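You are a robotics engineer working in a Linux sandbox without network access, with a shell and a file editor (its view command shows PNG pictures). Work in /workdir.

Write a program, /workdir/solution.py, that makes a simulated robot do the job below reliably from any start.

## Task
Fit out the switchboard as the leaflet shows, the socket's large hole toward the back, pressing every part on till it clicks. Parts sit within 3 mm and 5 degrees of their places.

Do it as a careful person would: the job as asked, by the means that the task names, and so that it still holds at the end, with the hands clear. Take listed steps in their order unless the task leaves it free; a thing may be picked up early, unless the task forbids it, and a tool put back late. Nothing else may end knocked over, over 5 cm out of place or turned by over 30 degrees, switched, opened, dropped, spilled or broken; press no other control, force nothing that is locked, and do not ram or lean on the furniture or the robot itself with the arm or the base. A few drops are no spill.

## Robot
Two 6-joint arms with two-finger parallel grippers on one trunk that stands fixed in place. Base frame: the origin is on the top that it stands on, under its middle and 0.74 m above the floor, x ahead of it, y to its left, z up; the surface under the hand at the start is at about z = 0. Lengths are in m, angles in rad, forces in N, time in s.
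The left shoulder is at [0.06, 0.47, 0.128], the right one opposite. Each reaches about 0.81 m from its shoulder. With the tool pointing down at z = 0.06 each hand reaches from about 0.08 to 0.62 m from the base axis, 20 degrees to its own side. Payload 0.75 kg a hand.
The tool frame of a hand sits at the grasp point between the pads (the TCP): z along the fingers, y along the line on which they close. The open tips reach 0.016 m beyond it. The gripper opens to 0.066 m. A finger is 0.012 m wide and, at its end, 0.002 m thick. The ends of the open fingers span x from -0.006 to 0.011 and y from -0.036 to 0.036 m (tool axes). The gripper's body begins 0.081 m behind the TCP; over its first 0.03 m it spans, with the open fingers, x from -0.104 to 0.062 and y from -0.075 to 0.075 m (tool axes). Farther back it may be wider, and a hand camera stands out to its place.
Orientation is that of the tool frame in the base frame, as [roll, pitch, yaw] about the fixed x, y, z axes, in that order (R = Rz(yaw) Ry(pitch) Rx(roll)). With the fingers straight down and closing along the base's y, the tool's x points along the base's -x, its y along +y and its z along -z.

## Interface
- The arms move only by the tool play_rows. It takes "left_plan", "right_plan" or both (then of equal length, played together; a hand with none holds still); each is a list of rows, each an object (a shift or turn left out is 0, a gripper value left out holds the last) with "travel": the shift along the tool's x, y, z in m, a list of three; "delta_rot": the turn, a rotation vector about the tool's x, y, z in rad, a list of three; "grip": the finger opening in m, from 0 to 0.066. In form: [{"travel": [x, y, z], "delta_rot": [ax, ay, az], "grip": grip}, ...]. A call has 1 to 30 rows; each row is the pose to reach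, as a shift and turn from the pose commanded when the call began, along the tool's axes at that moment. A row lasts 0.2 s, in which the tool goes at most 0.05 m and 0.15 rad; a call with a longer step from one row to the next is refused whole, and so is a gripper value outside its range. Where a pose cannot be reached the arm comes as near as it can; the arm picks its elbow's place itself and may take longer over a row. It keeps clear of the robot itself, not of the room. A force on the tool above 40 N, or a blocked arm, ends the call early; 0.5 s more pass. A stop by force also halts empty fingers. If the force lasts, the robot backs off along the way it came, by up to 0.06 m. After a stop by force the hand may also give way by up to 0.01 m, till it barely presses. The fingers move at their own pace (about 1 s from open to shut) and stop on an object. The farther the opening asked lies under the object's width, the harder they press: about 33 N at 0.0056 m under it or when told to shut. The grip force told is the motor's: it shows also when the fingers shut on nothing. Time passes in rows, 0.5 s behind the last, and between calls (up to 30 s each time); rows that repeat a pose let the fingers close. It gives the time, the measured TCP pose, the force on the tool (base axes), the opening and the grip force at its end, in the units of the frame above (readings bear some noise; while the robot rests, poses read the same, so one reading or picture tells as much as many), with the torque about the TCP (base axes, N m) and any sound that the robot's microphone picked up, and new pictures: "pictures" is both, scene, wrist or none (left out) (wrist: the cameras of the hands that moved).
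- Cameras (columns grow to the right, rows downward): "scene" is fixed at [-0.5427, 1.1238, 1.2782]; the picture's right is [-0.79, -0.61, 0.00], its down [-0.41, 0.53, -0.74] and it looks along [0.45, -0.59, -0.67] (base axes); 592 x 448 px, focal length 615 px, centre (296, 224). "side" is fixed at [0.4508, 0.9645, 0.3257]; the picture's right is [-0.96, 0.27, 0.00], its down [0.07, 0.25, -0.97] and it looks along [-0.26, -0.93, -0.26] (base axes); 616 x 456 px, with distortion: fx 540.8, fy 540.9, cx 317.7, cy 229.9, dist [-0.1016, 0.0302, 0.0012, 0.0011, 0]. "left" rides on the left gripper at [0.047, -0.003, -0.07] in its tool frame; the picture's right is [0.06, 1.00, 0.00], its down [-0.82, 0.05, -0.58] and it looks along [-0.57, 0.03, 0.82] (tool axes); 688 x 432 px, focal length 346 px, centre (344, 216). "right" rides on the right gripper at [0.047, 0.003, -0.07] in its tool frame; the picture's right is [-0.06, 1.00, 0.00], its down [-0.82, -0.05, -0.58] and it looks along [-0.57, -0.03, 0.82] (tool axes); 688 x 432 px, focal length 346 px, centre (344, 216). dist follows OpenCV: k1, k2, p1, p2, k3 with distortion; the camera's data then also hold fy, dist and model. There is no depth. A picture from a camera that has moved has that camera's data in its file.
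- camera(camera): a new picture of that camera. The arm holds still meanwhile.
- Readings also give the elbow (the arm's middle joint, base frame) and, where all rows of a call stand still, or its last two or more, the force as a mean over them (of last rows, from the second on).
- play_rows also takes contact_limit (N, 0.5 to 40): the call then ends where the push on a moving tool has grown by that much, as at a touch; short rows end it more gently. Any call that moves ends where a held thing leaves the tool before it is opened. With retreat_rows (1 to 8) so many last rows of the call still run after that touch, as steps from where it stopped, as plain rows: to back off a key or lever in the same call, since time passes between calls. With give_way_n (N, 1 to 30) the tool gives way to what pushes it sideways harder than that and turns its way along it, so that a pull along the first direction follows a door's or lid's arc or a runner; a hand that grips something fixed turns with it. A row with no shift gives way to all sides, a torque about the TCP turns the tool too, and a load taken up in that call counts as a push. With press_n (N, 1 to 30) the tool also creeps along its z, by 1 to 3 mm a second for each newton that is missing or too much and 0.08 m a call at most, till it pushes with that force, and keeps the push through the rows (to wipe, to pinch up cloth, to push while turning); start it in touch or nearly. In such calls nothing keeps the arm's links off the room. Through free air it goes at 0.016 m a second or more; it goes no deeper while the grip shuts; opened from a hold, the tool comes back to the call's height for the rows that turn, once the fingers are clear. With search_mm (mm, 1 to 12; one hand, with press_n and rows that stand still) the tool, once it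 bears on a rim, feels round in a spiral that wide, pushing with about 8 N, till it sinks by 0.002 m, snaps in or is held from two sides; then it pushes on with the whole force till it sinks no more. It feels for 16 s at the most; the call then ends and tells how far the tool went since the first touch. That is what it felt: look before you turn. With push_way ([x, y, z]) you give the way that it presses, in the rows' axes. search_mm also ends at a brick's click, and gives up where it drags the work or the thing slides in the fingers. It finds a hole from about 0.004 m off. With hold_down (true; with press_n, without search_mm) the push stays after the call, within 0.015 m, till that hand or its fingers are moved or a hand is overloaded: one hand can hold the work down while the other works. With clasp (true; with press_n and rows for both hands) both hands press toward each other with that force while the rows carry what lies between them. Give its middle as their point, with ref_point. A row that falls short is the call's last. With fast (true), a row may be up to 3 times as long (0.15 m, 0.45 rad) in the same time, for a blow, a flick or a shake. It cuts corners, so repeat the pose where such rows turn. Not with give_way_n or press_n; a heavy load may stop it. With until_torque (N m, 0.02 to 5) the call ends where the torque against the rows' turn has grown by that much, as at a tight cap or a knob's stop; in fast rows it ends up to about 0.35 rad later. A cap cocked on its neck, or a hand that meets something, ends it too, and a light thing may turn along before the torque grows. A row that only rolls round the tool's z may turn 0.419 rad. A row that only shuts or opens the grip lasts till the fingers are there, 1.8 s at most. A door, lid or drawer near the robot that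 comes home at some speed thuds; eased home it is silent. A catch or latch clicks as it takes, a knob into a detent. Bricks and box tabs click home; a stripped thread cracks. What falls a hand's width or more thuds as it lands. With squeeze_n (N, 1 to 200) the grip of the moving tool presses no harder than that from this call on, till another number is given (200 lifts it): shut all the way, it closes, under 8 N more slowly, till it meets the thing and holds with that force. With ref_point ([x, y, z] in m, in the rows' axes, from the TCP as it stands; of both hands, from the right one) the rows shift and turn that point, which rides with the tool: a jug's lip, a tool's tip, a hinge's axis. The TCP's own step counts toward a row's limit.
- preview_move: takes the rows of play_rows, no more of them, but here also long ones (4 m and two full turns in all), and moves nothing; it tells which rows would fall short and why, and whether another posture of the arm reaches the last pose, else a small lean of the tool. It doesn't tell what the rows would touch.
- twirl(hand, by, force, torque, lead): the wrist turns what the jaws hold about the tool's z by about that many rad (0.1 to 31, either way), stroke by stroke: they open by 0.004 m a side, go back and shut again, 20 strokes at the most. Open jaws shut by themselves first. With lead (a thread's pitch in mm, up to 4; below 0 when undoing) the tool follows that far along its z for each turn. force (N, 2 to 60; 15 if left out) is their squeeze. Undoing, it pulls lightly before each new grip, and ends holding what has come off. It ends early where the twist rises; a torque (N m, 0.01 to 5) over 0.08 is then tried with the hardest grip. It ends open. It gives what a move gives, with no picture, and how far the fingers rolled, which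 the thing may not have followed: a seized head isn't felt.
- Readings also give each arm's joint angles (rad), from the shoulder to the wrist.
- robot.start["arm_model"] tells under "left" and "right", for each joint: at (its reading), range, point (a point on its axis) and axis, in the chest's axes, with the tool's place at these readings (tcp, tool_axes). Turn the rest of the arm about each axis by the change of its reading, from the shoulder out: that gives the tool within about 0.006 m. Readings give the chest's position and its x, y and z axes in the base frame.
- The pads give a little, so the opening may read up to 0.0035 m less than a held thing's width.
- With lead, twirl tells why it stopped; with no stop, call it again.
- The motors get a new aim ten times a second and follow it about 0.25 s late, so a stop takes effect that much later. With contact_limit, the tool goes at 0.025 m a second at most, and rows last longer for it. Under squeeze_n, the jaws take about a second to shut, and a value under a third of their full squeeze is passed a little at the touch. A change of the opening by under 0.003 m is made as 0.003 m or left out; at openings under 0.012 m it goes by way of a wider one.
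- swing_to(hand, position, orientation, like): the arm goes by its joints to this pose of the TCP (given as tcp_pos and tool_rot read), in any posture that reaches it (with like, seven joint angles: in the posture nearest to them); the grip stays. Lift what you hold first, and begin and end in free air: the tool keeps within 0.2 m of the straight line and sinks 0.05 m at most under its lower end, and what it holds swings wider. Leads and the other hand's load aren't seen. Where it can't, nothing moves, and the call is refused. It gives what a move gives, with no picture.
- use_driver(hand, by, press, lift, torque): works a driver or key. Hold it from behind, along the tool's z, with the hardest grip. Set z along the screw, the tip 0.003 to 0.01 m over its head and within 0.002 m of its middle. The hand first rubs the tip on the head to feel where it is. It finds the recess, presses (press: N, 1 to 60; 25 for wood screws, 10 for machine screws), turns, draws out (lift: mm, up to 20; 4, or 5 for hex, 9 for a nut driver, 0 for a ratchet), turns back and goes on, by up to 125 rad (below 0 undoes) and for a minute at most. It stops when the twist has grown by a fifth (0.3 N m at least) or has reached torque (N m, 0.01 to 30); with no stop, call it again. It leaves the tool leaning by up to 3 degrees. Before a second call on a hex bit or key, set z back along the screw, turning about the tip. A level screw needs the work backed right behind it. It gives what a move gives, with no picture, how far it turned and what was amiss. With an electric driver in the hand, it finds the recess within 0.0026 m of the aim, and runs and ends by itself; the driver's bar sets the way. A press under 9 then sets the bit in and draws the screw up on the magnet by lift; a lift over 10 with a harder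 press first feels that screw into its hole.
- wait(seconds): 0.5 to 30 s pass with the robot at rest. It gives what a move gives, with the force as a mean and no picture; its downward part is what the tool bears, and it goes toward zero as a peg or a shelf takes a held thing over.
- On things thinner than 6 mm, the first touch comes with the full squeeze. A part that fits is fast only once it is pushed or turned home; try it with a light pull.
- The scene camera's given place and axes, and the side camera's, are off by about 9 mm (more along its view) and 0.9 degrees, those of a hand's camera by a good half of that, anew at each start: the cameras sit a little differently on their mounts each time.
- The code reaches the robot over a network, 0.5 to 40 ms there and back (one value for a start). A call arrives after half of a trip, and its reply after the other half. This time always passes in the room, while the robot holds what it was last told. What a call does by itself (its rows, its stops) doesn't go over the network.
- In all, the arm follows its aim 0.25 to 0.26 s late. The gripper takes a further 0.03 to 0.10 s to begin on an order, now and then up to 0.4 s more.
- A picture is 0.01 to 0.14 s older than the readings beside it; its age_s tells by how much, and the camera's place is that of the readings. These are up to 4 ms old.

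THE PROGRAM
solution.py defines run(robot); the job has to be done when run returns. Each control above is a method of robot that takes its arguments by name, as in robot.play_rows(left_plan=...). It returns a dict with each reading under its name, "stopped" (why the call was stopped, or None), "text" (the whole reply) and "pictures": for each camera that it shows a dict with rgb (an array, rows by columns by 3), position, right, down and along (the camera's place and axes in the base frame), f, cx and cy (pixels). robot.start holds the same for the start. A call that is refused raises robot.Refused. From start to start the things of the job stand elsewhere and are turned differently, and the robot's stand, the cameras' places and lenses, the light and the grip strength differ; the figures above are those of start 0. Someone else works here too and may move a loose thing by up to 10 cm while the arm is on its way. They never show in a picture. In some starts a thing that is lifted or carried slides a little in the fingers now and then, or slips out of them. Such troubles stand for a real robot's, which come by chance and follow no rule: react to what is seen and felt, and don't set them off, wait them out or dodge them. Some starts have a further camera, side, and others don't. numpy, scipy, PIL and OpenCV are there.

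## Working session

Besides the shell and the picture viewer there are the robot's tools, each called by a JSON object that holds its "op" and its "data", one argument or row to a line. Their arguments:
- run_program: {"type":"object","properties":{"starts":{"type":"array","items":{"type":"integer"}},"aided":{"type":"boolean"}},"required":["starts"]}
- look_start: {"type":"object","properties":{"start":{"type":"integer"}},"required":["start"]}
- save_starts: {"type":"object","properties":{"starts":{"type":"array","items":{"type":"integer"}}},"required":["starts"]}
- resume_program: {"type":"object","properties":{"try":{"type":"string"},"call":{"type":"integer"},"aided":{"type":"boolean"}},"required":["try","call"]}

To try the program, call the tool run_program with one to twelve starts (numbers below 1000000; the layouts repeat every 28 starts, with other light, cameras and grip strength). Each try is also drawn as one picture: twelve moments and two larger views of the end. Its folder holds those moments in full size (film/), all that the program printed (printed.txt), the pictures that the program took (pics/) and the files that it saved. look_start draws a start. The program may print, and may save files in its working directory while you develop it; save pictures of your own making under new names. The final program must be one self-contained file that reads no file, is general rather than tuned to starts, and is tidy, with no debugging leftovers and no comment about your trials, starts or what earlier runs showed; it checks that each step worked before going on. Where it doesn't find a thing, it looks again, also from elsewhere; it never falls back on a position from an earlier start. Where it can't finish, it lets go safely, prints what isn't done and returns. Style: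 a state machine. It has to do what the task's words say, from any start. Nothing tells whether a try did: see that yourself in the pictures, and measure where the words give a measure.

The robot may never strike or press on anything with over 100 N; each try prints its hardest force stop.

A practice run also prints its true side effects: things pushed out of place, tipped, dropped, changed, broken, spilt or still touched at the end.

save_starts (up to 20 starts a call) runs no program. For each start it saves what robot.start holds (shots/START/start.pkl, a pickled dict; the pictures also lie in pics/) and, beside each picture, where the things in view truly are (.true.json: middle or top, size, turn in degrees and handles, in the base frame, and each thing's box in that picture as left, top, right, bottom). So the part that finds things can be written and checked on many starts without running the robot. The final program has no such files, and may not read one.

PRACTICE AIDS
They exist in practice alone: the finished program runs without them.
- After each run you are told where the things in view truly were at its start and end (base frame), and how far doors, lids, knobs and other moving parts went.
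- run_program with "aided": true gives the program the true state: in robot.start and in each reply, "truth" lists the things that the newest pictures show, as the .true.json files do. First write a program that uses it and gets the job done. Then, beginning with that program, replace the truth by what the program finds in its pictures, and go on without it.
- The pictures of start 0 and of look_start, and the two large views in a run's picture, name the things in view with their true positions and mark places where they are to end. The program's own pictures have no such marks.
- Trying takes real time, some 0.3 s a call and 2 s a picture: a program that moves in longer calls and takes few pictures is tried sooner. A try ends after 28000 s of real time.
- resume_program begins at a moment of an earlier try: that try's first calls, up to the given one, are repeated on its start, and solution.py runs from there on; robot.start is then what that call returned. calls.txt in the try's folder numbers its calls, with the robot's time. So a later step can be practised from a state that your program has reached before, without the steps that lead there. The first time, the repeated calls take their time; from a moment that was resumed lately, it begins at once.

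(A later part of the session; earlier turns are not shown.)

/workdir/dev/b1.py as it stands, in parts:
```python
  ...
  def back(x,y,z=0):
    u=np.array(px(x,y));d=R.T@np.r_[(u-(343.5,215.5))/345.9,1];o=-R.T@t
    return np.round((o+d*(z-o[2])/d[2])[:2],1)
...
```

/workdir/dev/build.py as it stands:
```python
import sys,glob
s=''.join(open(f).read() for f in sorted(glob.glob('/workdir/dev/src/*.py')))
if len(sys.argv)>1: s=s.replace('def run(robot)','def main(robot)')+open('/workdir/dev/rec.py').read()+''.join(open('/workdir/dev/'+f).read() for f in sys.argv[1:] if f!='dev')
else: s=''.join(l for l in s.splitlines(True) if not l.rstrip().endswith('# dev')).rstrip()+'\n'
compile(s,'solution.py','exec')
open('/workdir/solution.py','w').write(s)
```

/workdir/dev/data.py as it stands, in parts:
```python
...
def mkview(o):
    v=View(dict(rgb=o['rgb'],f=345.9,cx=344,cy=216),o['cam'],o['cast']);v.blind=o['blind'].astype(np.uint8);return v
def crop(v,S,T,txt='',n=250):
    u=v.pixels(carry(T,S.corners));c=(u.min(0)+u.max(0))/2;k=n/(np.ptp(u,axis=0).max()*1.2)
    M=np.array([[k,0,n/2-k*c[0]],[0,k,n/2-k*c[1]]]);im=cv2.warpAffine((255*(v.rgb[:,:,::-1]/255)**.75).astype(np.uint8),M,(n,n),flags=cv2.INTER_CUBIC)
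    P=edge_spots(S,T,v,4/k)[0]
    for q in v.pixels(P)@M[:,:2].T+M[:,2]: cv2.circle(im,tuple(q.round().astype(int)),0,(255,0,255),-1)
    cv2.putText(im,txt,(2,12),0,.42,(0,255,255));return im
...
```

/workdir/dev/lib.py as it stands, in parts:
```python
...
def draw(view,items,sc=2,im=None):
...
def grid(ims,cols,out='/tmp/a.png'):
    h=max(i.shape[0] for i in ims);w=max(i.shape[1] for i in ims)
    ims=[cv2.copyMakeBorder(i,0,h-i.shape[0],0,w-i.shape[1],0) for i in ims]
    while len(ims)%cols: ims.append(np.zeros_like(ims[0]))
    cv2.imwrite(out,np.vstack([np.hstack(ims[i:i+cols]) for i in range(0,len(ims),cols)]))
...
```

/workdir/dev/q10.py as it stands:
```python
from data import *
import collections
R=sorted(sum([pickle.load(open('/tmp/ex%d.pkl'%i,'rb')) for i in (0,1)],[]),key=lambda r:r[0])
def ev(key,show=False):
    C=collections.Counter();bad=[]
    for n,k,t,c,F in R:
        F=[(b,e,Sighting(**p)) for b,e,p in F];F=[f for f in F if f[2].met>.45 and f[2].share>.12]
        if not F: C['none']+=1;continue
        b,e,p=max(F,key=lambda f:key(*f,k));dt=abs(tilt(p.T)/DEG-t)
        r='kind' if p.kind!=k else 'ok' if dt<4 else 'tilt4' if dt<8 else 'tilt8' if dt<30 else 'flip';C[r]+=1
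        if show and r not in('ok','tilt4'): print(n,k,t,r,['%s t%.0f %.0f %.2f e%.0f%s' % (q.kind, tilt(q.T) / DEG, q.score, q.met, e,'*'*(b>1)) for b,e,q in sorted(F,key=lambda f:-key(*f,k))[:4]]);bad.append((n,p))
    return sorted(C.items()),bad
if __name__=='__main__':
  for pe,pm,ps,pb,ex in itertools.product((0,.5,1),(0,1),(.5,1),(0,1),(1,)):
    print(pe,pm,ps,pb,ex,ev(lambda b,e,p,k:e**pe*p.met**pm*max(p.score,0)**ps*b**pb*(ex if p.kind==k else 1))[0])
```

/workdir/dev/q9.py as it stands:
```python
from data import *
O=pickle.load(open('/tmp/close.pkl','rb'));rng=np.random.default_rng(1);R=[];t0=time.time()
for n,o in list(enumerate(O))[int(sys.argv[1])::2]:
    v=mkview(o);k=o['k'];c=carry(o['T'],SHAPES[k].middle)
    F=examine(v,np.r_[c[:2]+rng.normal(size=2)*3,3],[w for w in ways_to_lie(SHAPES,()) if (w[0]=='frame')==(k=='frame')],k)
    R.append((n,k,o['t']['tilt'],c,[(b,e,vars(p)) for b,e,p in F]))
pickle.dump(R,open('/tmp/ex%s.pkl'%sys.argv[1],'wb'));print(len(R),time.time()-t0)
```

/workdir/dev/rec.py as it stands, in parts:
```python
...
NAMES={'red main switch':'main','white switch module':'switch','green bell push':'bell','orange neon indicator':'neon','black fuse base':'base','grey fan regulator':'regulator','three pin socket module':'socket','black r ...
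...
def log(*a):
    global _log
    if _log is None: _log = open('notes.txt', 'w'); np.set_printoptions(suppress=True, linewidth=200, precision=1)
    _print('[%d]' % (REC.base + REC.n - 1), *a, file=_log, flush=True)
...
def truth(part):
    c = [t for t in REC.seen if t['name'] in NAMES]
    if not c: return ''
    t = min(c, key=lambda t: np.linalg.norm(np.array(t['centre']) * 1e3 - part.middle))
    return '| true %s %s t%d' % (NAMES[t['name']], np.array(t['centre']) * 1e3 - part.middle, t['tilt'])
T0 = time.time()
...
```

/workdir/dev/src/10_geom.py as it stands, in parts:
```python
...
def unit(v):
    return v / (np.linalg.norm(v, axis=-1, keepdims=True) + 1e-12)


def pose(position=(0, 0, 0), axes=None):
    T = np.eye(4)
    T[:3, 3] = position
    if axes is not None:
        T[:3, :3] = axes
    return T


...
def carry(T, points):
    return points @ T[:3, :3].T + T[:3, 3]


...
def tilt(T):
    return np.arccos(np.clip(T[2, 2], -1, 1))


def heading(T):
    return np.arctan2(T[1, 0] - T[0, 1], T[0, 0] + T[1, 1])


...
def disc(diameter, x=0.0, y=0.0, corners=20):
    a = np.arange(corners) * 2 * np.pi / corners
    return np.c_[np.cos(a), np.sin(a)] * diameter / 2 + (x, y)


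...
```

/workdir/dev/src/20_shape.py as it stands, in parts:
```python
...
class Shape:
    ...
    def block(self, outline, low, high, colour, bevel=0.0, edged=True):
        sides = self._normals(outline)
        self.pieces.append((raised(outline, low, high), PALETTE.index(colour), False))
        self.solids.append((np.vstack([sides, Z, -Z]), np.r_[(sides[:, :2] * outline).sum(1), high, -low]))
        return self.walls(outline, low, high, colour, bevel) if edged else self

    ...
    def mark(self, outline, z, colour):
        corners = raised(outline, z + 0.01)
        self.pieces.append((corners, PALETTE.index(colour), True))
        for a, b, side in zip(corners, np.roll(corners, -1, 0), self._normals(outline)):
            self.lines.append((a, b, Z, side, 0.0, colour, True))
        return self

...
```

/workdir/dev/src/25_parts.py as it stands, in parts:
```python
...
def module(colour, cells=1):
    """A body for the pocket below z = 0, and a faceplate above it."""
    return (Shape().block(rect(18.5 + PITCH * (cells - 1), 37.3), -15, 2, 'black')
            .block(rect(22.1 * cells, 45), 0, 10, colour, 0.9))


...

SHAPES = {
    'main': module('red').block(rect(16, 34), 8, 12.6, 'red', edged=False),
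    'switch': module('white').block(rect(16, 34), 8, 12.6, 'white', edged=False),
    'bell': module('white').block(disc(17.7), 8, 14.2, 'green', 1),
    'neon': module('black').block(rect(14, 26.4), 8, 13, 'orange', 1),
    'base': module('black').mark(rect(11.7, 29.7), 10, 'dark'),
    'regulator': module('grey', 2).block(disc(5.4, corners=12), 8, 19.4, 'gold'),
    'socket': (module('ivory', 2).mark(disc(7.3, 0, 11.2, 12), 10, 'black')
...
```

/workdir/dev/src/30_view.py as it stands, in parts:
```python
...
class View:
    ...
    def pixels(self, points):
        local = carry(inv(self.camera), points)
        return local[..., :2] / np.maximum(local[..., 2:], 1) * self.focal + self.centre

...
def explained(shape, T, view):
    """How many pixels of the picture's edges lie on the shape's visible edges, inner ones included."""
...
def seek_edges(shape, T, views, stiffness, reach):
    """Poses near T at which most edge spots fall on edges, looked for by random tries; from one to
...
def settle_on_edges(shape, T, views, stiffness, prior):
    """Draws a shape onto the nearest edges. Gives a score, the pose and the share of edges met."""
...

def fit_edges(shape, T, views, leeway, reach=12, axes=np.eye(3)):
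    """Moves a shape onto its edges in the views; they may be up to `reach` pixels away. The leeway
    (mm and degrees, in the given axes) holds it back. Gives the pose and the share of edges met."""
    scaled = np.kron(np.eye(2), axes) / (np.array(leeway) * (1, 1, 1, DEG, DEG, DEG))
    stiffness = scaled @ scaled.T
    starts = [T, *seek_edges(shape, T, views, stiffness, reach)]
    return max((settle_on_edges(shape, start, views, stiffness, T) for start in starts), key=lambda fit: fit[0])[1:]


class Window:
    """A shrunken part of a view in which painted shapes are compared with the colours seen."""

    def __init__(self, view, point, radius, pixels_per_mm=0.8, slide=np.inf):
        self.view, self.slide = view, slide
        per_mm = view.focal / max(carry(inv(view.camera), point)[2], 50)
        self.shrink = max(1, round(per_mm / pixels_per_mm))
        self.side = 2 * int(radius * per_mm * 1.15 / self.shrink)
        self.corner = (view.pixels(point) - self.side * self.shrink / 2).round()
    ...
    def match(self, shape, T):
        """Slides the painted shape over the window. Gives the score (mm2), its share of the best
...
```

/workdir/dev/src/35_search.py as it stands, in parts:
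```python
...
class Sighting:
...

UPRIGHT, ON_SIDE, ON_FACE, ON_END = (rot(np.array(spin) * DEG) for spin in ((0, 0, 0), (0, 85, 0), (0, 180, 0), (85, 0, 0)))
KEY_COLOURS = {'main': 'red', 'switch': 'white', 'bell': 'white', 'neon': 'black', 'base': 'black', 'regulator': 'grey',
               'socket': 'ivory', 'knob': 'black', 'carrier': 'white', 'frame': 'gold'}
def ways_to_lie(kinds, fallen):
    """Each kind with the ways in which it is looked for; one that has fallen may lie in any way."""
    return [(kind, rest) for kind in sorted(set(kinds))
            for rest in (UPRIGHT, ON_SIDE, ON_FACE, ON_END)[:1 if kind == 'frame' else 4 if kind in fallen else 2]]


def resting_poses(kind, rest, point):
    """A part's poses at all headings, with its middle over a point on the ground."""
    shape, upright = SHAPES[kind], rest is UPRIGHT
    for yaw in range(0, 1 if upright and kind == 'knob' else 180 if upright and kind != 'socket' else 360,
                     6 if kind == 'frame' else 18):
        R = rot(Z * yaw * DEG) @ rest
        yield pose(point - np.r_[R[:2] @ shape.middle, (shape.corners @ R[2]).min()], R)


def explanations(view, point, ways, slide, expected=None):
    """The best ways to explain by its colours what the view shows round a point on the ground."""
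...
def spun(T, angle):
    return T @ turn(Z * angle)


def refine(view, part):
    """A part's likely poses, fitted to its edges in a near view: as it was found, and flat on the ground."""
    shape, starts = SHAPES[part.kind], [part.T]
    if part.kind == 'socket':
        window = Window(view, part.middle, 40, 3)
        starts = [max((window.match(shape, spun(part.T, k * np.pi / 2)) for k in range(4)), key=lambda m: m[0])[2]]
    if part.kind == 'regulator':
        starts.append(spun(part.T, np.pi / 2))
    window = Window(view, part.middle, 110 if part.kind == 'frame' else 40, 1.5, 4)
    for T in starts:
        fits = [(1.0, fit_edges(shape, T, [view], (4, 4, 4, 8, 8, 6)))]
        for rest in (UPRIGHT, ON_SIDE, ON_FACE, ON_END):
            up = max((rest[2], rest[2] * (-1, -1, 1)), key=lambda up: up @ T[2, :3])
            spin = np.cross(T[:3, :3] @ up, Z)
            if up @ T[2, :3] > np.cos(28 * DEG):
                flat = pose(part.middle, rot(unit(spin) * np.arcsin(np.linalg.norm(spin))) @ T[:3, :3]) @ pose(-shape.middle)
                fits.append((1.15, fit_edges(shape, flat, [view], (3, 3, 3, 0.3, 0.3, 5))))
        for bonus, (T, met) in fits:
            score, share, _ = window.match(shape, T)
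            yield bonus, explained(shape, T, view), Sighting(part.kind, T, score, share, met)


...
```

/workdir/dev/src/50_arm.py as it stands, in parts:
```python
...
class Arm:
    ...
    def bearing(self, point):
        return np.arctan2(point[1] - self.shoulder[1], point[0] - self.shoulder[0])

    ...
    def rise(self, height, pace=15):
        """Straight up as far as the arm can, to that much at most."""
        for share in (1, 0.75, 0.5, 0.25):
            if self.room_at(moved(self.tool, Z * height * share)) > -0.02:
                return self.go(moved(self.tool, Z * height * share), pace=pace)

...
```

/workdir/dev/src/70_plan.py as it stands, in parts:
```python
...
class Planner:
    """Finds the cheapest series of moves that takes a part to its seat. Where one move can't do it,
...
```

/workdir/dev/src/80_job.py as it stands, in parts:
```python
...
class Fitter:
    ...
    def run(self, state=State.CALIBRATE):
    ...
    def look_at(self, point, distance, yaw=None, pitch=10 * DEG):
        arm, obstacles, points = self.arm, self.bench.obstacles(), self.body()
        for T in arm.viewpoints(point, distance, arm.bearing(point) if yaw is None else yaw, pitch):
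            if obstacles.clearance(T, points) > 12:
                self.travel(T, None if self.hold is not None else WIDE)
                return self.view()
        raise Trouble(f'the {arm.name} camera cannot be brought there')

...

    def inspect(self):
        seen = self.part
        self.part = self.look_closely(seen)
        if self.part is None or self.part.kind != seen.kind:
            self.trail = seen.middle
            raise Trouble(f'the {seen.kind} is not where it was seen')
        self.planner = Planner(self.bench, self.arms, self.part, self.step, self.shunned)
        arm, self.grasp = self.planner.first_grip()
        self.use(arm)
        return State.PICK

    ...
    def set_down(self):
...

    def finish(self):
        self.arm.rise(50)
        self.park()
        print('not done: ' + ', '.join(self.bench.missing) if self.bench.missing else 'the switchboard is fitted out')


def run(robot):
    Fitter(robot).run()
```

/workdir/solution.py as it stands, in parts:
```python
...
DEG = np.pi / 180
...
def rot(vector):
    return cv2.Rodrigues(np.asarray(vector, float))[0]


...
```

View /tmp/a.png

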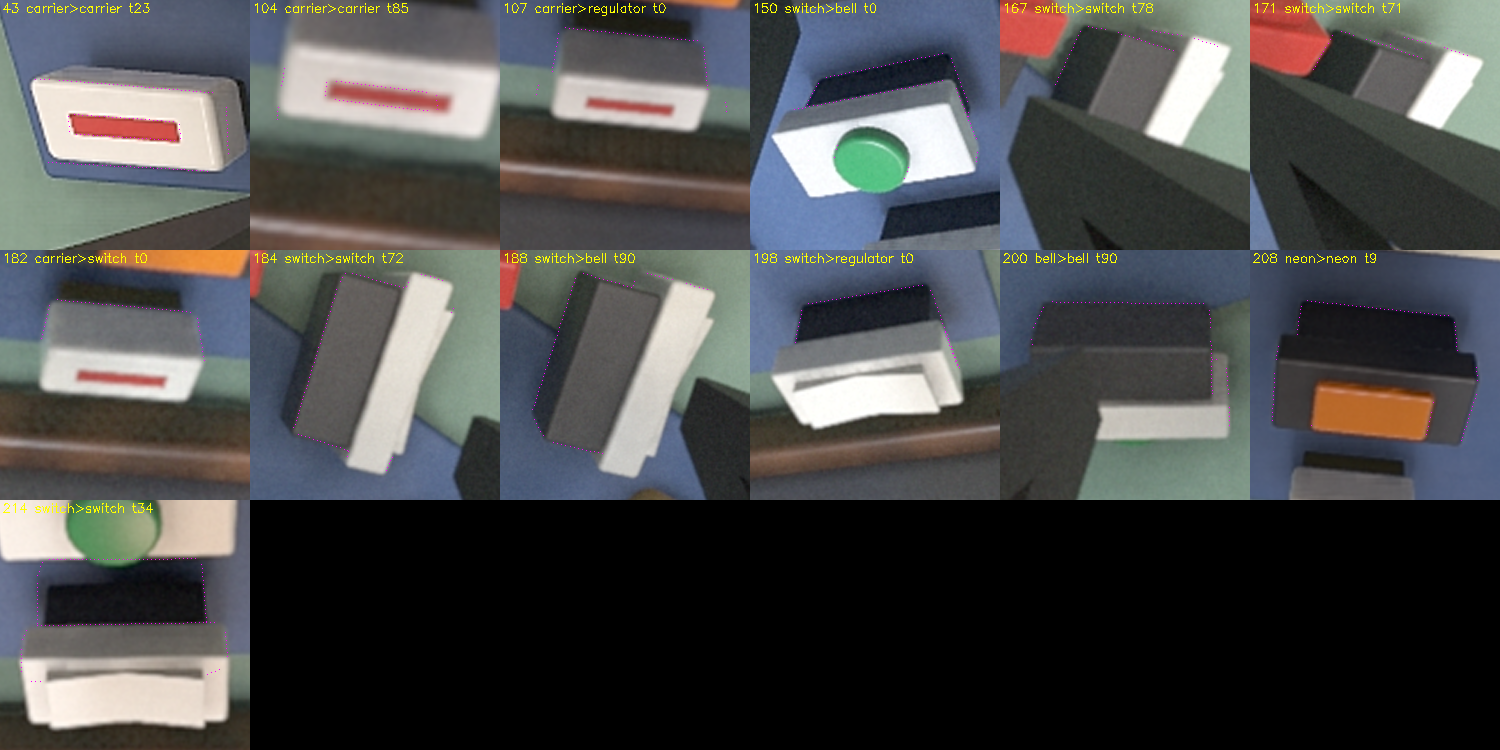

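```bash
cd /workdir/dev; python3 - <<'E'
p='src/30_view.py';s=open(p).read()
i=s.index('def fit_edges(');j=s.index('class Window')
s=s[:i]+'''def edge_fits(shape, T, views, leeway, reach=12, axes=np.eye(3)):
    """Ways to move a shape onto its edges in the views; they may be up to `reach` pixels away. The
    leeway (mm and degrees, in the given axes) holds it back."""
    scaled = np.kron(np.eye(2), axes) / (np.array(leeway) * (1, 1, 1, DEG, DEG, DEG))
    stiffness = scaled @ scaled.T
    starts = [T, *seek_edges(shape, T, views, stiffness, reach)]
    return [settle_on_edges(shape, start, views, stiffness, T) for start in starts]


def fit_edges(*args):
    """The best of these: the pose, and the share of edges met."""
    return max(edge_fits(*args), key=lambda fit: fit[0])[1:]


'''+s[j:]
open(p,'w').write(s)
p='src/35_search.py';s=open(p).read()
s=s.replace("fits = [(1.0, fit_edges(shape, T, [view], (4, 4, 4, 8, 8, 6)))]","fits = [(1.0, fit) for fit in edge_fits(shape, T, [view], (4, 4, 4, 10, 10, 6), 16)]")
s=s.replace("fits.append((1.15, fit_edges(shape, flat, [view], (3, 3, 3, 0.3, 0.3, 5))))","fits += [(1.15, fit) for fit in edge_fits(shape, flat, [view], (3, 3, 3, 0.3, 0.3, 5))]")
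s=s.replace("for bonus, (T, met) in fits:","for bonus, (_, T, met) in fits:")
open(p,'w').write(s)
E
(python3 q9.py 0 & python3 q9.py 1; wait); python3 - <<'E'
from q10 import *
for pe in (0.3,0.5,.7):
  for pm in (1,2): print(pe,pm,ev(lambda b,e,p,k:e**pe*p.met**pm*max(p.score,0)*b*(1.1 if p.kind==k else 1))[0])
r,bad=ev(lambda b,e,p,k:e**.5*p.met*max(p.score,0)*b*(1.1 if p.kind==k else 1),True);print(r)
E
```

```text
110 102.44490337371826
110 105.69732236862183
0.3 1 [('flip', 2), ('kind', 4), ('ok', 196), ('tilt4', 13), ('tilt8', 5)]
0.3 2 [('flip', 3), ('kind', 4), ('ok', 191), ('tilt4', 16), ('tilt8', 6)]
0.5 1 [('flip', 2), ('kind', 5), ('ok', 195), ('tilt4', 13), ('tilt8', 5)]
0.5 2 [('flip', 3), ('kind', 4), ('ok', 193), ('tilt4', 15), ('tilt8', 5)]
0.7 1 [('flip', 2), ('kind', 6), ('ok', 194), ('tilt4', 13), ('tilt8', 5)]
0.7 2 [('flip', 4), ('kind', 5), ('ok', 192), ('tilt4', 15), ('tilt8', 4)]
25 bell 0 tilt8 ['bell t10 955 0.87 e154', 'bell t3 957 0.98 e118', 'bell t3 953 0.98 e118', 'bell t3 953 0.98 e118']
43 carrier 0 tilt8 ['carrier t29 436 0.82 e96', 'carrier t23 460 0.75 e99', 'carrier t29 442 0.78 e96', 'carrier t27 450 0.73 e76']
104 carrier 0 flip ['carrier t85 302 0.89 e61*', 'carrier t85 302 0.89 e61*', 'carrier t85 302 0.89 e61*', 'carrier t85 302 0.89 e61*']
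107 carrier 0 kind ['regulator t0 446 0.75 e80*', 'regulator t0 445 0.73 e80*', 'switch t0 457 0.71 e80*', 'switch t0 455 0.71 e80*']
150 switch 0 kind ['bell t0 593 0.95 e183*', 'bell t0 593 0.95 e182*', 'bell t0 638 0.72 e192*', 'bell t1 569 0.94 e178']
167 switch 89 tilt8 ['switch t80 559 0.70 e80', 'switch t80 558 0.70 e80', 'switch t79 543 0.64 e68', 'switch t74 557 0.64 e62']
171 switch 89 tilt8 ['switch t71 396 0.84 e93', 'switch t71 395 0.78 e94', 'switch t72 397 0.79 e90', 'switch t72 397 0.77 e91']
182 carrier 0 kind ['switch t0 312 0.85 e99*', 'regulator t0 315 0.85 e95*', 'regulator t0 315 0.85 e95*', 'regulator t0 315 0.85 e95*']
184 switch 89 kind ['bell t88 928 0.76 e258', 'switch t72 1067 0.82 e137', 'switch t72 1067 0.81 e139', 'switch t72 1064 0.81 e139']
198 switch 0 kind ['regulator t0 649 0.93 e135*', 'regulator t0 649 0.93 e135*', 'regulator t0 649 0.93 e135*', 'regulator t0 649 0.93 e135*']
200 bell 101 tilt8 ['bell t90 960 0.83 e148', 'bell t90 957 0.83 e149', 'bell t90 960 0.81 e148', 'bell t93 947 0.82 e144']
214 switch 0 flip ['switch t34 812 0.76 e105', 'switch t35 812 0.74 e105', 'switch t35 811 0.74 e104', 'bell t34 808 0.68 e144']
[('flip', 2), ('kind', 5), ('ok', 195), ('tilt4', 13), ('tilt8', 5)]
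```

```bash
cd /workdir/dev; python3 - <<'E'
from data import *
O=pickle.load(open('/tmp/close.pkl','rb'))
grid([draw(mkview(O[n]),[(SHAPES[O[n]['k']],O[n]['T'],str(n))],1) for n in (198,214,150,43)],2)
E
```

```text
(no output)
```

View /tmp/a.png

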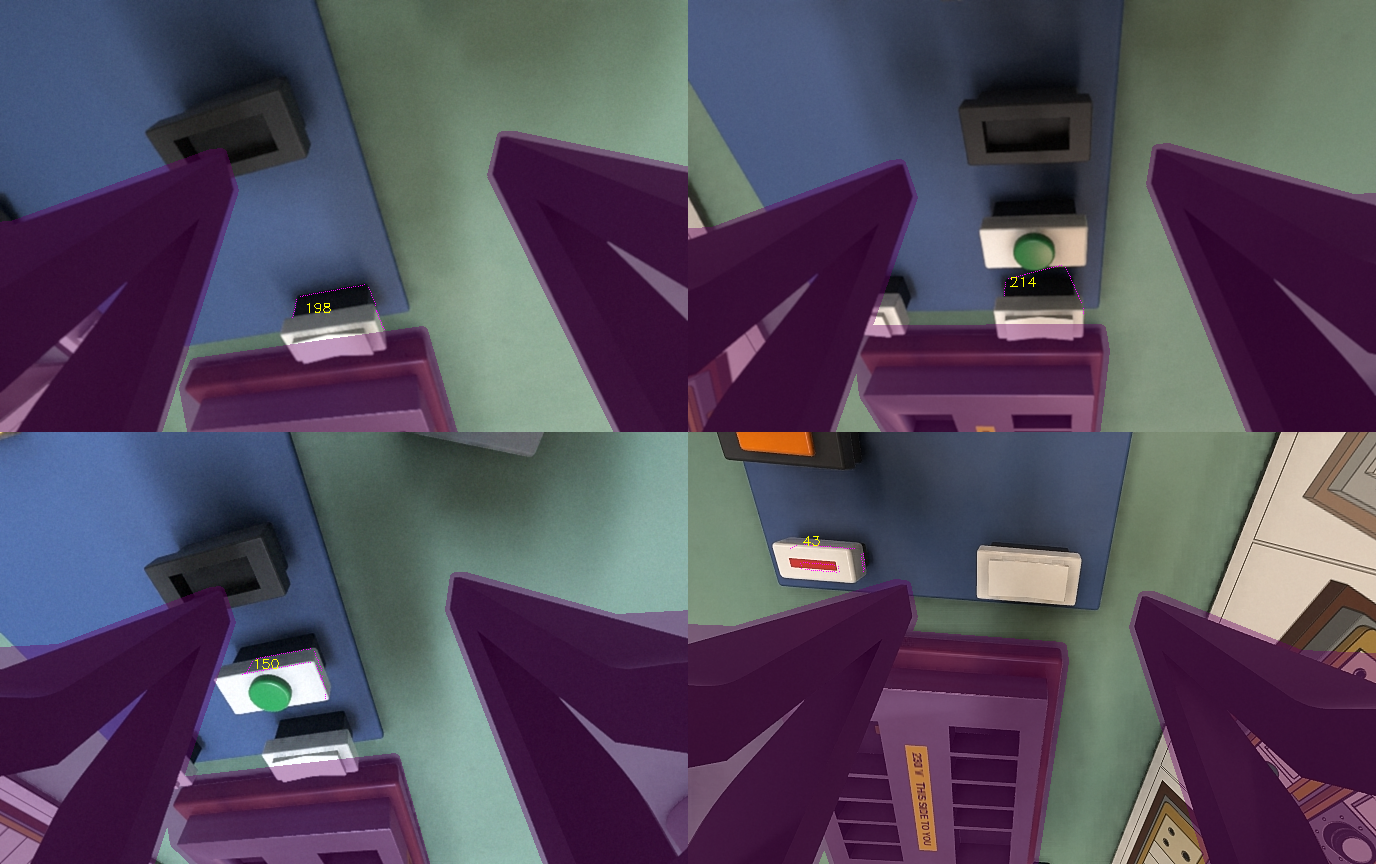

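```bash
cd /workdir/dev; python3 - <<'E'
p='src/35_search.py';s=open(p).read()
i=s.index('def refine(')
s=s[:i]+'''def settled(part):
    """The pose that a part has if it lies flat on level ground; None if it is far from any such."""
    for rest, way in itertools.product(RESTS, (1, -1)):
        up = part.T[:3, :3] @ (rest[2] * (way, way, 1))
        if up[2] > np.cos(28 * DEG):
            axes = rot(unit(np.cross(up, Z)) * np.arccos(min(up[2], 1))) @ part.T[:3, :3]
            return pose(part.middle, axes) @ pose(-SHAPES[part.kind].middle)
    return None


def refine(view, part):
    """A part's likely poses, fitted to its edges in a near view, each with its merit."""
    shape, spins = SHAPES[part.kind], [0]
    window = Window(view, part.middle, 110 if part.kind == 'frame' else 40, 1.5, 4)
    if part.kind in ('socket', 'regulator'):
        spins = np.arange(4 if part.kind == 'socket' else 2) * np.pi / 2
    for T in (spun(part.T, angle) for angle in spins):
        fits = [(1.0, fit) for fit in edge_fits(shape, T, [view], (4, 4, 4, 10, 10, 6), 16)]
        flat = settled(Sighting(part.kind, T, 0, 0))
        if flat is not None:
            fits += [(1.15, fit) for fit in edge_fits(shape, flat, [view], (3, 3, 3, 0.3, 0.3, 5))]
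        for weight, (_, T, met) in fits:
            score, share, _ = window.match(shape, T)
            if met > 0.45 and share > 0.12:
                yield weight * score * met * explained(shape, T, view) ** 0.35, Sighting(part.kind, T, score, share, met)


def examine(view, point, ways, expected):
    """What a near view shows at a point, judged by both colours and edges; None if nothing fits."""
    fits = [(merit * (1.1 if part.kind == expected else 1), part)
            for rough in explanations(view, point, ways, 16, expected) if rough.share > 0.1
            for merit, part in refine(view, rough)]
    log('   examine', *{p.kind + ' t%.0f' % round(tilt(p.T) / DEG, -1): '%s t%.0f %.0f %.2f;' % (p.kind, tilt(p.T) / DEG, m, p.met) for m, p in sorted(fits, key=lambda f: f[0])[-25:]}.values())  # dev
    return max(fits, key=lambda fit: fit[0], default=(0, None))[1]

'''
s=s.replace('''UPRIGHT, ON_SIDE, ON_FACE, ON_END = (rot(np.array(spin) * DEG) for spin in ((0, 0, 0), (0, 85, 0), (0, 180, 0), (85, 0, 0)))
''','''RESTS = [np.eye(3), rot(Y * 85 * DEG), rot(Y * np.pi), rot(X * 85 * DEG)]   # upright; on a side, the face, an end
''')
s=s.replace("for rest in (UPRIGHT, ON_SIDE, ON_FACE, ON_END)[:1","for rest in RESTS[:1").replace("rest is UPRIGHT","rest is RESTS[0]")
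open(p,'w').write(s)
E
cat > q11.py <<'E'
from data import *
import collections
O=pickle.load(open('/tmp/close.pkl','rb'));rng=np.random.default_rng(1);ims=[]
for n,o in enumerate(O):
    k=o['k']
    if k not in ('socket','regulator'): continue
    v=mkview(o);c=carry(o['T'],SHAPES[k].middle)
    p=examine(v,np.r_[c[:2]+rng.normal(size=2)*3,3],ways_to_lie([k,'switch'],()),k)
    ims.append(crop(v,SHAPES[p.kind],p.T,'%d %s %.0f %.0f'%(n,p.kind,heading(p.T)/DEG,o['t']['yaw']),200))
grid(ims,8)
E
time python3 q11.py
```

```text
real	0m42.849s
user	1m3.487s
sys	0m0.463s
```

View /tmp/a.png

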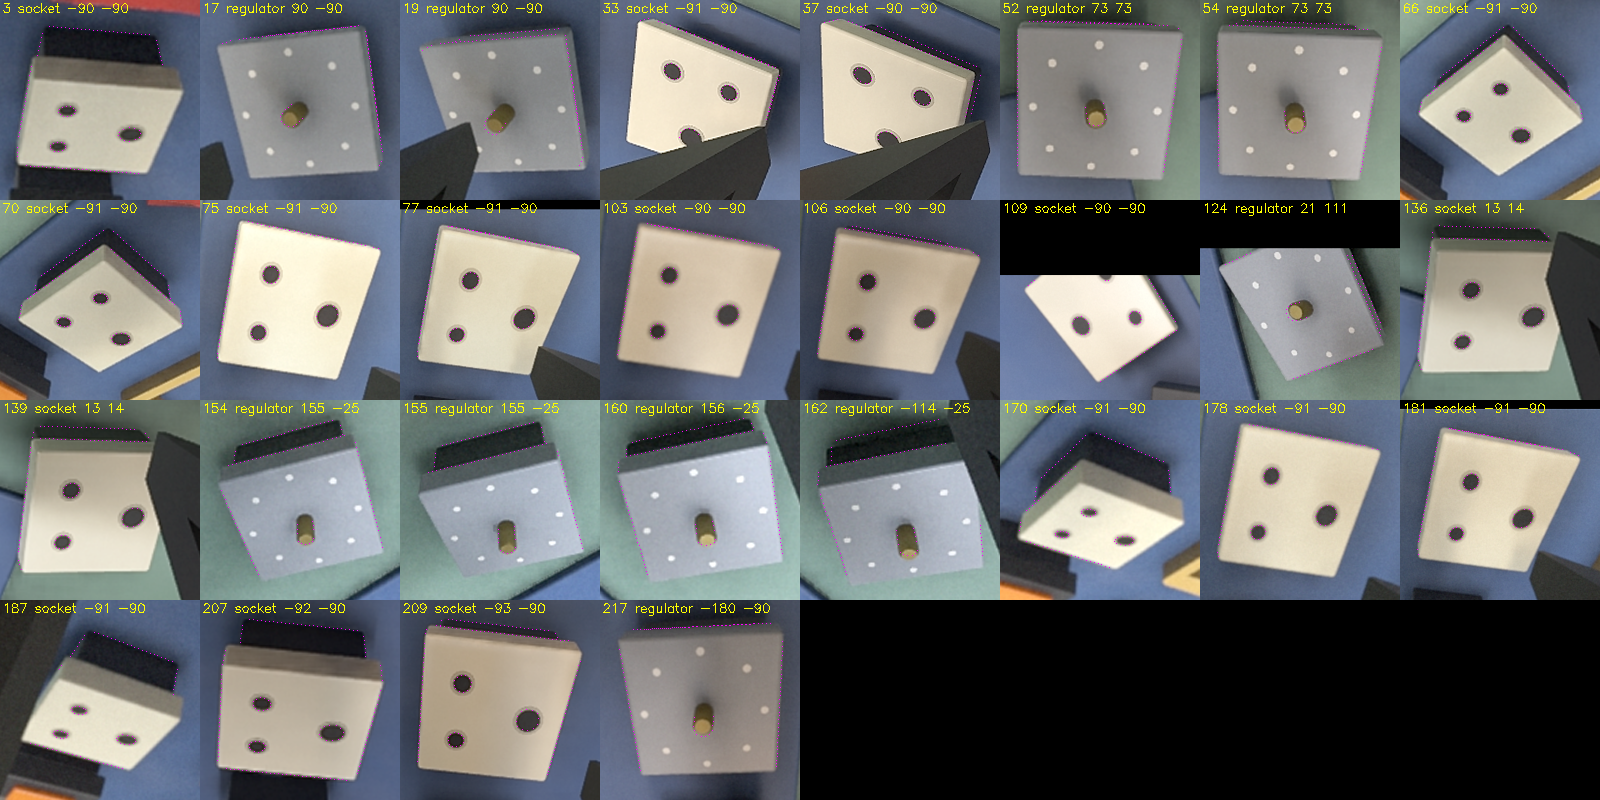

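```bash
cd /workdir/dev; cat > q12.py <<'E'
from data import *
O=pickle.load(open('/tmp/close.pkl','rb'));ims=[];k='regulator';S=SHAPES[k]
for n,o in enumerate(O):
    if o['k']!=k: continue
    v=mkview(o);c=carry(o['T'],S.middle)
    p=examine(v,np.r_[c[:2],3],ways_to_lie([k],()),k);row=[]
    for a in (0,90):
        T=pose(p.T[:3,3],rot(Z*(o['t']['yaw']+a)*DEG));sc,T,met=max(edge_fits(S,T,[v],(3,3,3,.3,.3,3)),key=lambda f:f[0])
        row.append('%.3f %.2f e%.0f'%(sc,met,explained(S,T,v)))
        if n in(162,217,154,124): ims.append(crop(v,S,T,'%d %d %s'%(n,a,row[-1]),420))
    print(n,'%.0f'%(np.arccos(unit(v.camera[:3,3]-c)[2])/DEG),row)
grid(ims,4)
E
python3 q12.py
```

```text
17 23 ['0.811 0.93 e142', '0.637 0.72 e92']
19 30 ['0.566 0.72 e213', '0.672 0.80 e147']
52 17 ['0.739 0.76 e57', '0.886 0.90 e39']
54 21 ['0.741 0.79 e128', '0.857 0.88 e43']
124 21 ['0.810 0.83 e52', '0.789 0.85 e161']
154 36 ['0.808 0.96 e140', '0.732 0.80 e113']
155 45 ['0.744 0.95 e172', '0.583 0.73 e122']
160 37 ['0.677 0.72 e117', '0.630 0.66 e67']
162 43 ['0.639 0.82 e148', '0.558 0.73 e115']
217 24 ['0.703 0.80 e135', '0.753 0.90 e160']
```

View /tmp/a.png

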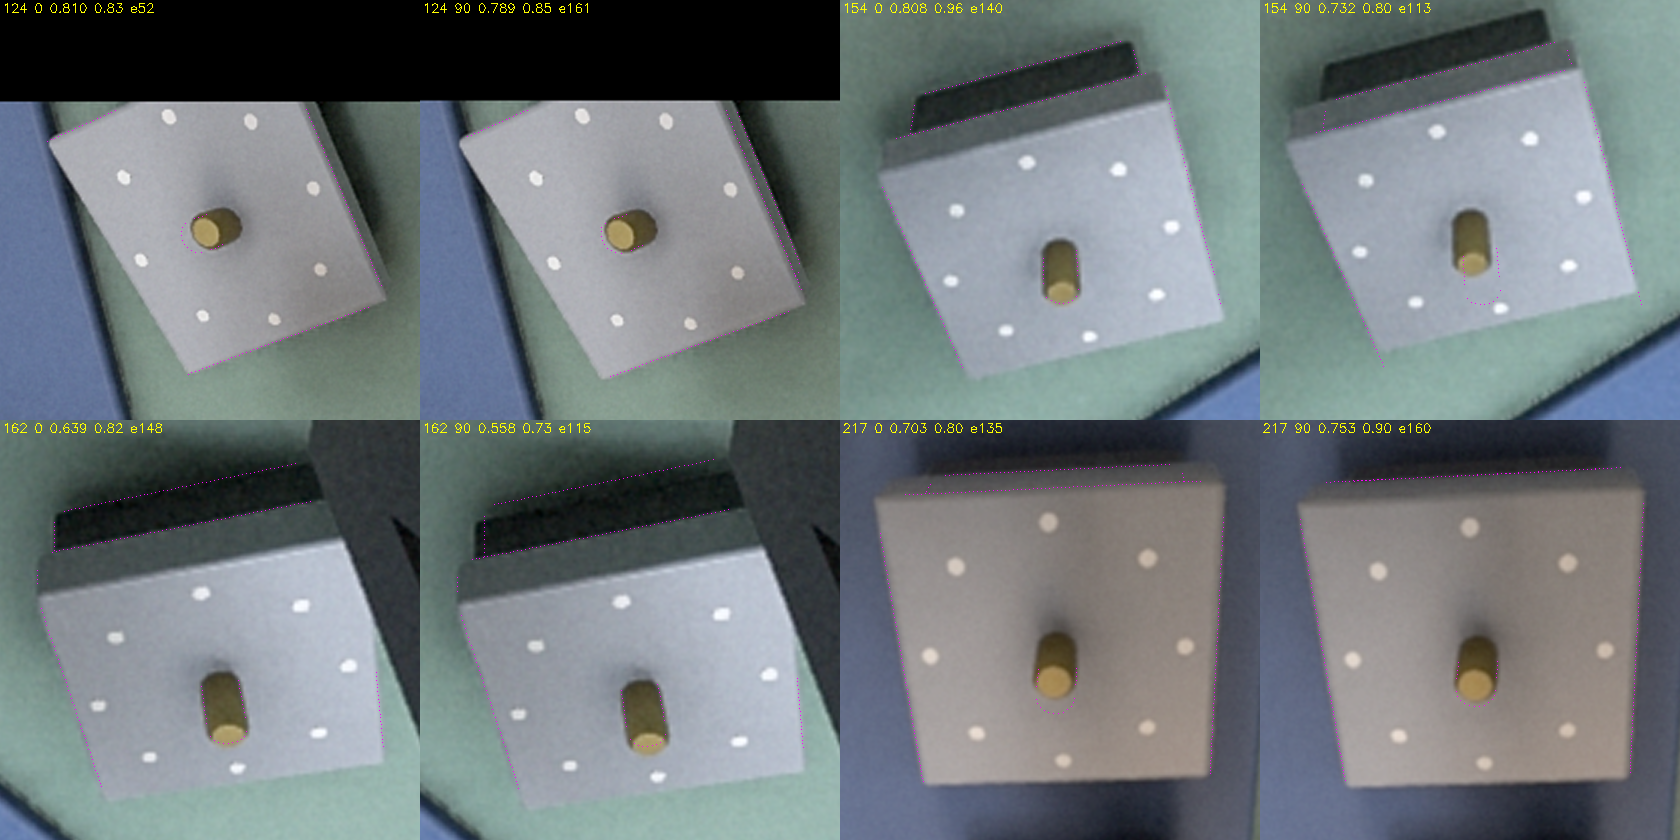

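```bash
cd /workdir/dev; python3 - <<'E'
p='src/25_parts.py';s=open(p).read()
s=s.replace('''SHAPES = {''','''def regulator():
    shape = module('grey', 2).block(disc(5.4, corners=12), 8, 19.4, 'gold')
    for dot in disc(34.6, corners=8):
        shape.mark(disc(2.5, *dot, 6), 10, 'white')
    return shape


SHAPES = {''').replace("""    'regulator': module('grey', 2).block(disc(5.4, corners=12), 8, 19.4, 'gold'),""","    'regulator': regulator(),")
open(p,'w').write(s)
p='src/35_search.py';s=open(p).read()
s=s.replace("""    if part.kind in ('socket', 'regulator'):
        spins = np.arange(4 if part.kind == 'socket' else 2) * np.pi / 2
    for T in (spun(part.T, angle) for angle in spins):""","""    for T in (spun(part.T, k * np.pi / 2) for k in range({'socket': 4, 'regulator': 2}.get(part.kind, 1))):""").replace("shape, spins = SHAPES[part.kind], [0]","shape = SHAPES[part.kind]")
open(p,'w').write(s)
p='src/80_job.py';s=open(p).read()
s=s.replace('''    def inspect(self):
''','''    def square_up(self, part):
        """The regulator's face is nearly square: which way its body lies shows only from the side."""
        poses, votes = (part.T, spun(part.T, np.pi / 2)), 0
        for yaw in (-45, 45, 0):
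            side = np.round((self.arm.bearing(part.middle) + yaw * DEG - heading(part.T)) / (np.pi / 2)) * np.pi / 2
            view = self.look_at(part.middle, 150, heading(part.T) + side + (yaw == 0) * np.pi / 4, -25 * DEG)
            same, other = (max(fit[0] for fit in edge_fits(SHAPES[part.kind], T, [view], (2, 2, 2, 0.3, 0.3, 2), 8))
                           for T in poses)
            votes += other - same
            log('   square', '%.3f %.3f' % (same, other), 'view %.0f' % (np.arccos(unit(view.camera[:3, 3] - part.middle)[2]) / DEG), 'heading %.0f' % (heading(part.T) / DEG), truth(part))  # dev
            if abs(votes) > 0.12:
                break
        part.T = poses[int(votes > 0)]

    def inspect(self):
''')
s=s.replace('''        self.planner = Planner(self.bench, self.arms, self.part, self.step, self.shunned)
        arm, self.grasp''','''        if self.part.kind == 'regulator':
            self.square_up(self.part)
        self.planner = Planner(self.bench, self.arms, self.part, self.step, self.shunned)
        arm, self.grasp''')
i=s.index('    def finish(self):');j=s.index('def run(robot)')
s=s[:i]+'''    def put_away(self):
        if self.hold is not None and self.arm.opening > self.width - 5:
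            self.may_seat = False
            self.carry()
            self.set_down()

    def finish(self):
        for action in (lambda: self.arm.rise(50), self.arm.reset_aim, self.put_away, self.park):
            try:
                action()
            except (Trouble, self.robot.Refused) as trouble:
                print(f'at the end: {trouble}')
        missing = self.bench.missing
        print('not done: ' + ', '.join(missing) if missing else 'the switchboard is fitted out')


'''+s[j:]
open(p,'w').write(s)
p='rec.py';s=open(p).read()
s=s.replace("""'| true %s %s t%d' % (NAMES[t['name']], np.array(t['centre']) * 1e3 - part.middle, t['tilt'])""","""'| true %s %s t%d y%d' % (NAMES[t['name']], np.array(t['centre']) * 1e3 - part.middle, t['tilt'], t['yaw'])""")
open(p,'w').write(s)
E
python3 q12.py; python3 build.py dev
```

```text
17 23 ['0.702 0.84 e258', '0.559 0.67 e208']
19 30 ['0.505 0.67 e250', '0.515 0.61 e140']
52 17 ['0.603 0.70 e249', '0.691 0.81 e180']
54 21 ['0.634 0.74 e246', '0.652 0.77 e182']
124 21 ['0.578 0.61 e105', '0.627 0.71 e238']
154 36 ['0.665 0.81 e232', '0.656 0.80 e186']
155 45 ['0.654 0.86 e273', '0.567 0.72 e219']
160 37 ['0.600 0.75 e229', '0.513 0.65 e176']
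162 43 ['0.500 0.67 e254', '0.437 0.62 e239']
217 24 ['0.579 0.68 e254', '0.651 0.79 e267']
```

```bash
cd /workdir/dev; cat > q13.py <<'E'
from data import *
O=pickle.load(open('/tmp/close.pkl','rb'));ims=[];k='regulator';S0=module('grey', 2).block(disc(5.4, corners=12), 8, 19.4, 'gold');S=SHAPES[k]
for n in (17,154,155,160):
    o=O[n];v=mkview(o);c=carry(o['T'],S.middle)
    p=examine(v,np.r_[c[:2],3],ways_to_lie([k],()),k)
    T=pose(p.T[:3,3],rot(Z*(o['t']['yaw'])*DEG));T,met=fit_edges(S0,T,[v],(3,3,3,.3,.3,3))
    g=np.dstack(np.mgrid[-25:25:.1,-25:25:.1]);P=carry(T,np.dstack([g,np.full(g.shape[:2],10)]));im=cv2.remap(v.rgb,v.pixels(P).astype(np.float32),None,cv2.INTER_CUBIC)
    L=im.mean(2);m=L-cv2.medianBlur(L.astype(np.uint8),71)>22;nn,lab,st,ce=cv2.connectedComponentsWithStats(m.astype(np.uint8))
    print(n,met,[('%.1f %.0f d%.1f'%(np.hypot(*(q/10-25)),np.degrees(np.arctan2(*(q/10-25))),np.sqrt(a[4]/np.pi)/5)) for q,a in zip(ce[1:],st[1:]) if 200<a[4]<1200])
E
python3 q13.py
```

```text
17 0.9255125350280373 ['29.7 -134 d2.7', '29.3 135 d2.7', '18.0 -180 d2.6', '17.9 135 d2.6', '18.0 -135 d2.6', '17.9 -91 d2.5', '17.9 91 d2.5', '17.7 45 d2.5', '17.8 -45 d2.5', '17.8 -0 d2.5', '29.1 45 d2.5', '29.5 -46 d2.2']
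154 0.9589023004628975 ['29.8 -135 d2.1', '29.9 134 d2.6', '17.6 -180 d2.6', '17.8 134 d2.6', '17.9 -134 d2.6', '18.1 89 d2.6', '18.2 -88 d2.5', '18.3 45 d2.6', '18.4 -44 d2.7', '18.5 0 d2.6', '29.7 46 d2.4']
155 0.9550663683191604 ['30.4 135 d2.9', '29.8 -135 d2.4', '17.6 -179 d2.6', '17.9 -133 d2.5', '17.7 134 d2.5', '18.1 -89 d2.6', '18.1 89 d2.6', '18.1 -44 d2.6', '18.4 45 d2.6', '18.2 1 d2.6', '29.6 47 d2.7']
160 0.8880528701357382 ['33.2 -134 d2.6', '29.4 -135 d2.9', '29.6 135 d2.3', '18.2 178 d2.6', '17.9 -136 d2.5', '18.4 133 d2.7', '17.8 -90 d2.6', '18.7 89 d2.6', '17.8 -44 d2.6', '18.4 46 d2.6', '18.1 1 d2.6', '29.7 -46 d2.6']
```

```bash
cd /workdir/dev; sed -i 's/disc(34.6, corners=8)/disc(36, corners=8)/; s/disc(2.5, \*dot, 6)/disc(2.8, *dot, 6)/' src/25_parts.py; python3 q12.py; python3 build.py dev
```

```text
17 23 ['0.770 0.93 e258', '0.666 0.80 e215']
19 30 ['0.611 0.80 e257', '0.543 0.66 e171']
52 17 ['0.696 0.81 e269', '0.766 0.92 e191']
54 21 ['0.745 0.89 e280', '0.705 0.84 e212']
124 21 ['0.757 0.94 e247', '0.534 0.62 e271']
154 36 ['0.783 0.96 e235', '0.703 0.86 e187']
155 45 ['0.731 0.95 e277', '0.623 0.80 e221']
160 37 ['0.713 0.90 e231', '0.521 0.66 e213']
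162 43 ['0.632 0.84 e256', '0.485 0.66 e233']
217 24 ['0.701 0.84 e291', '0.693 0.82 e217']
```

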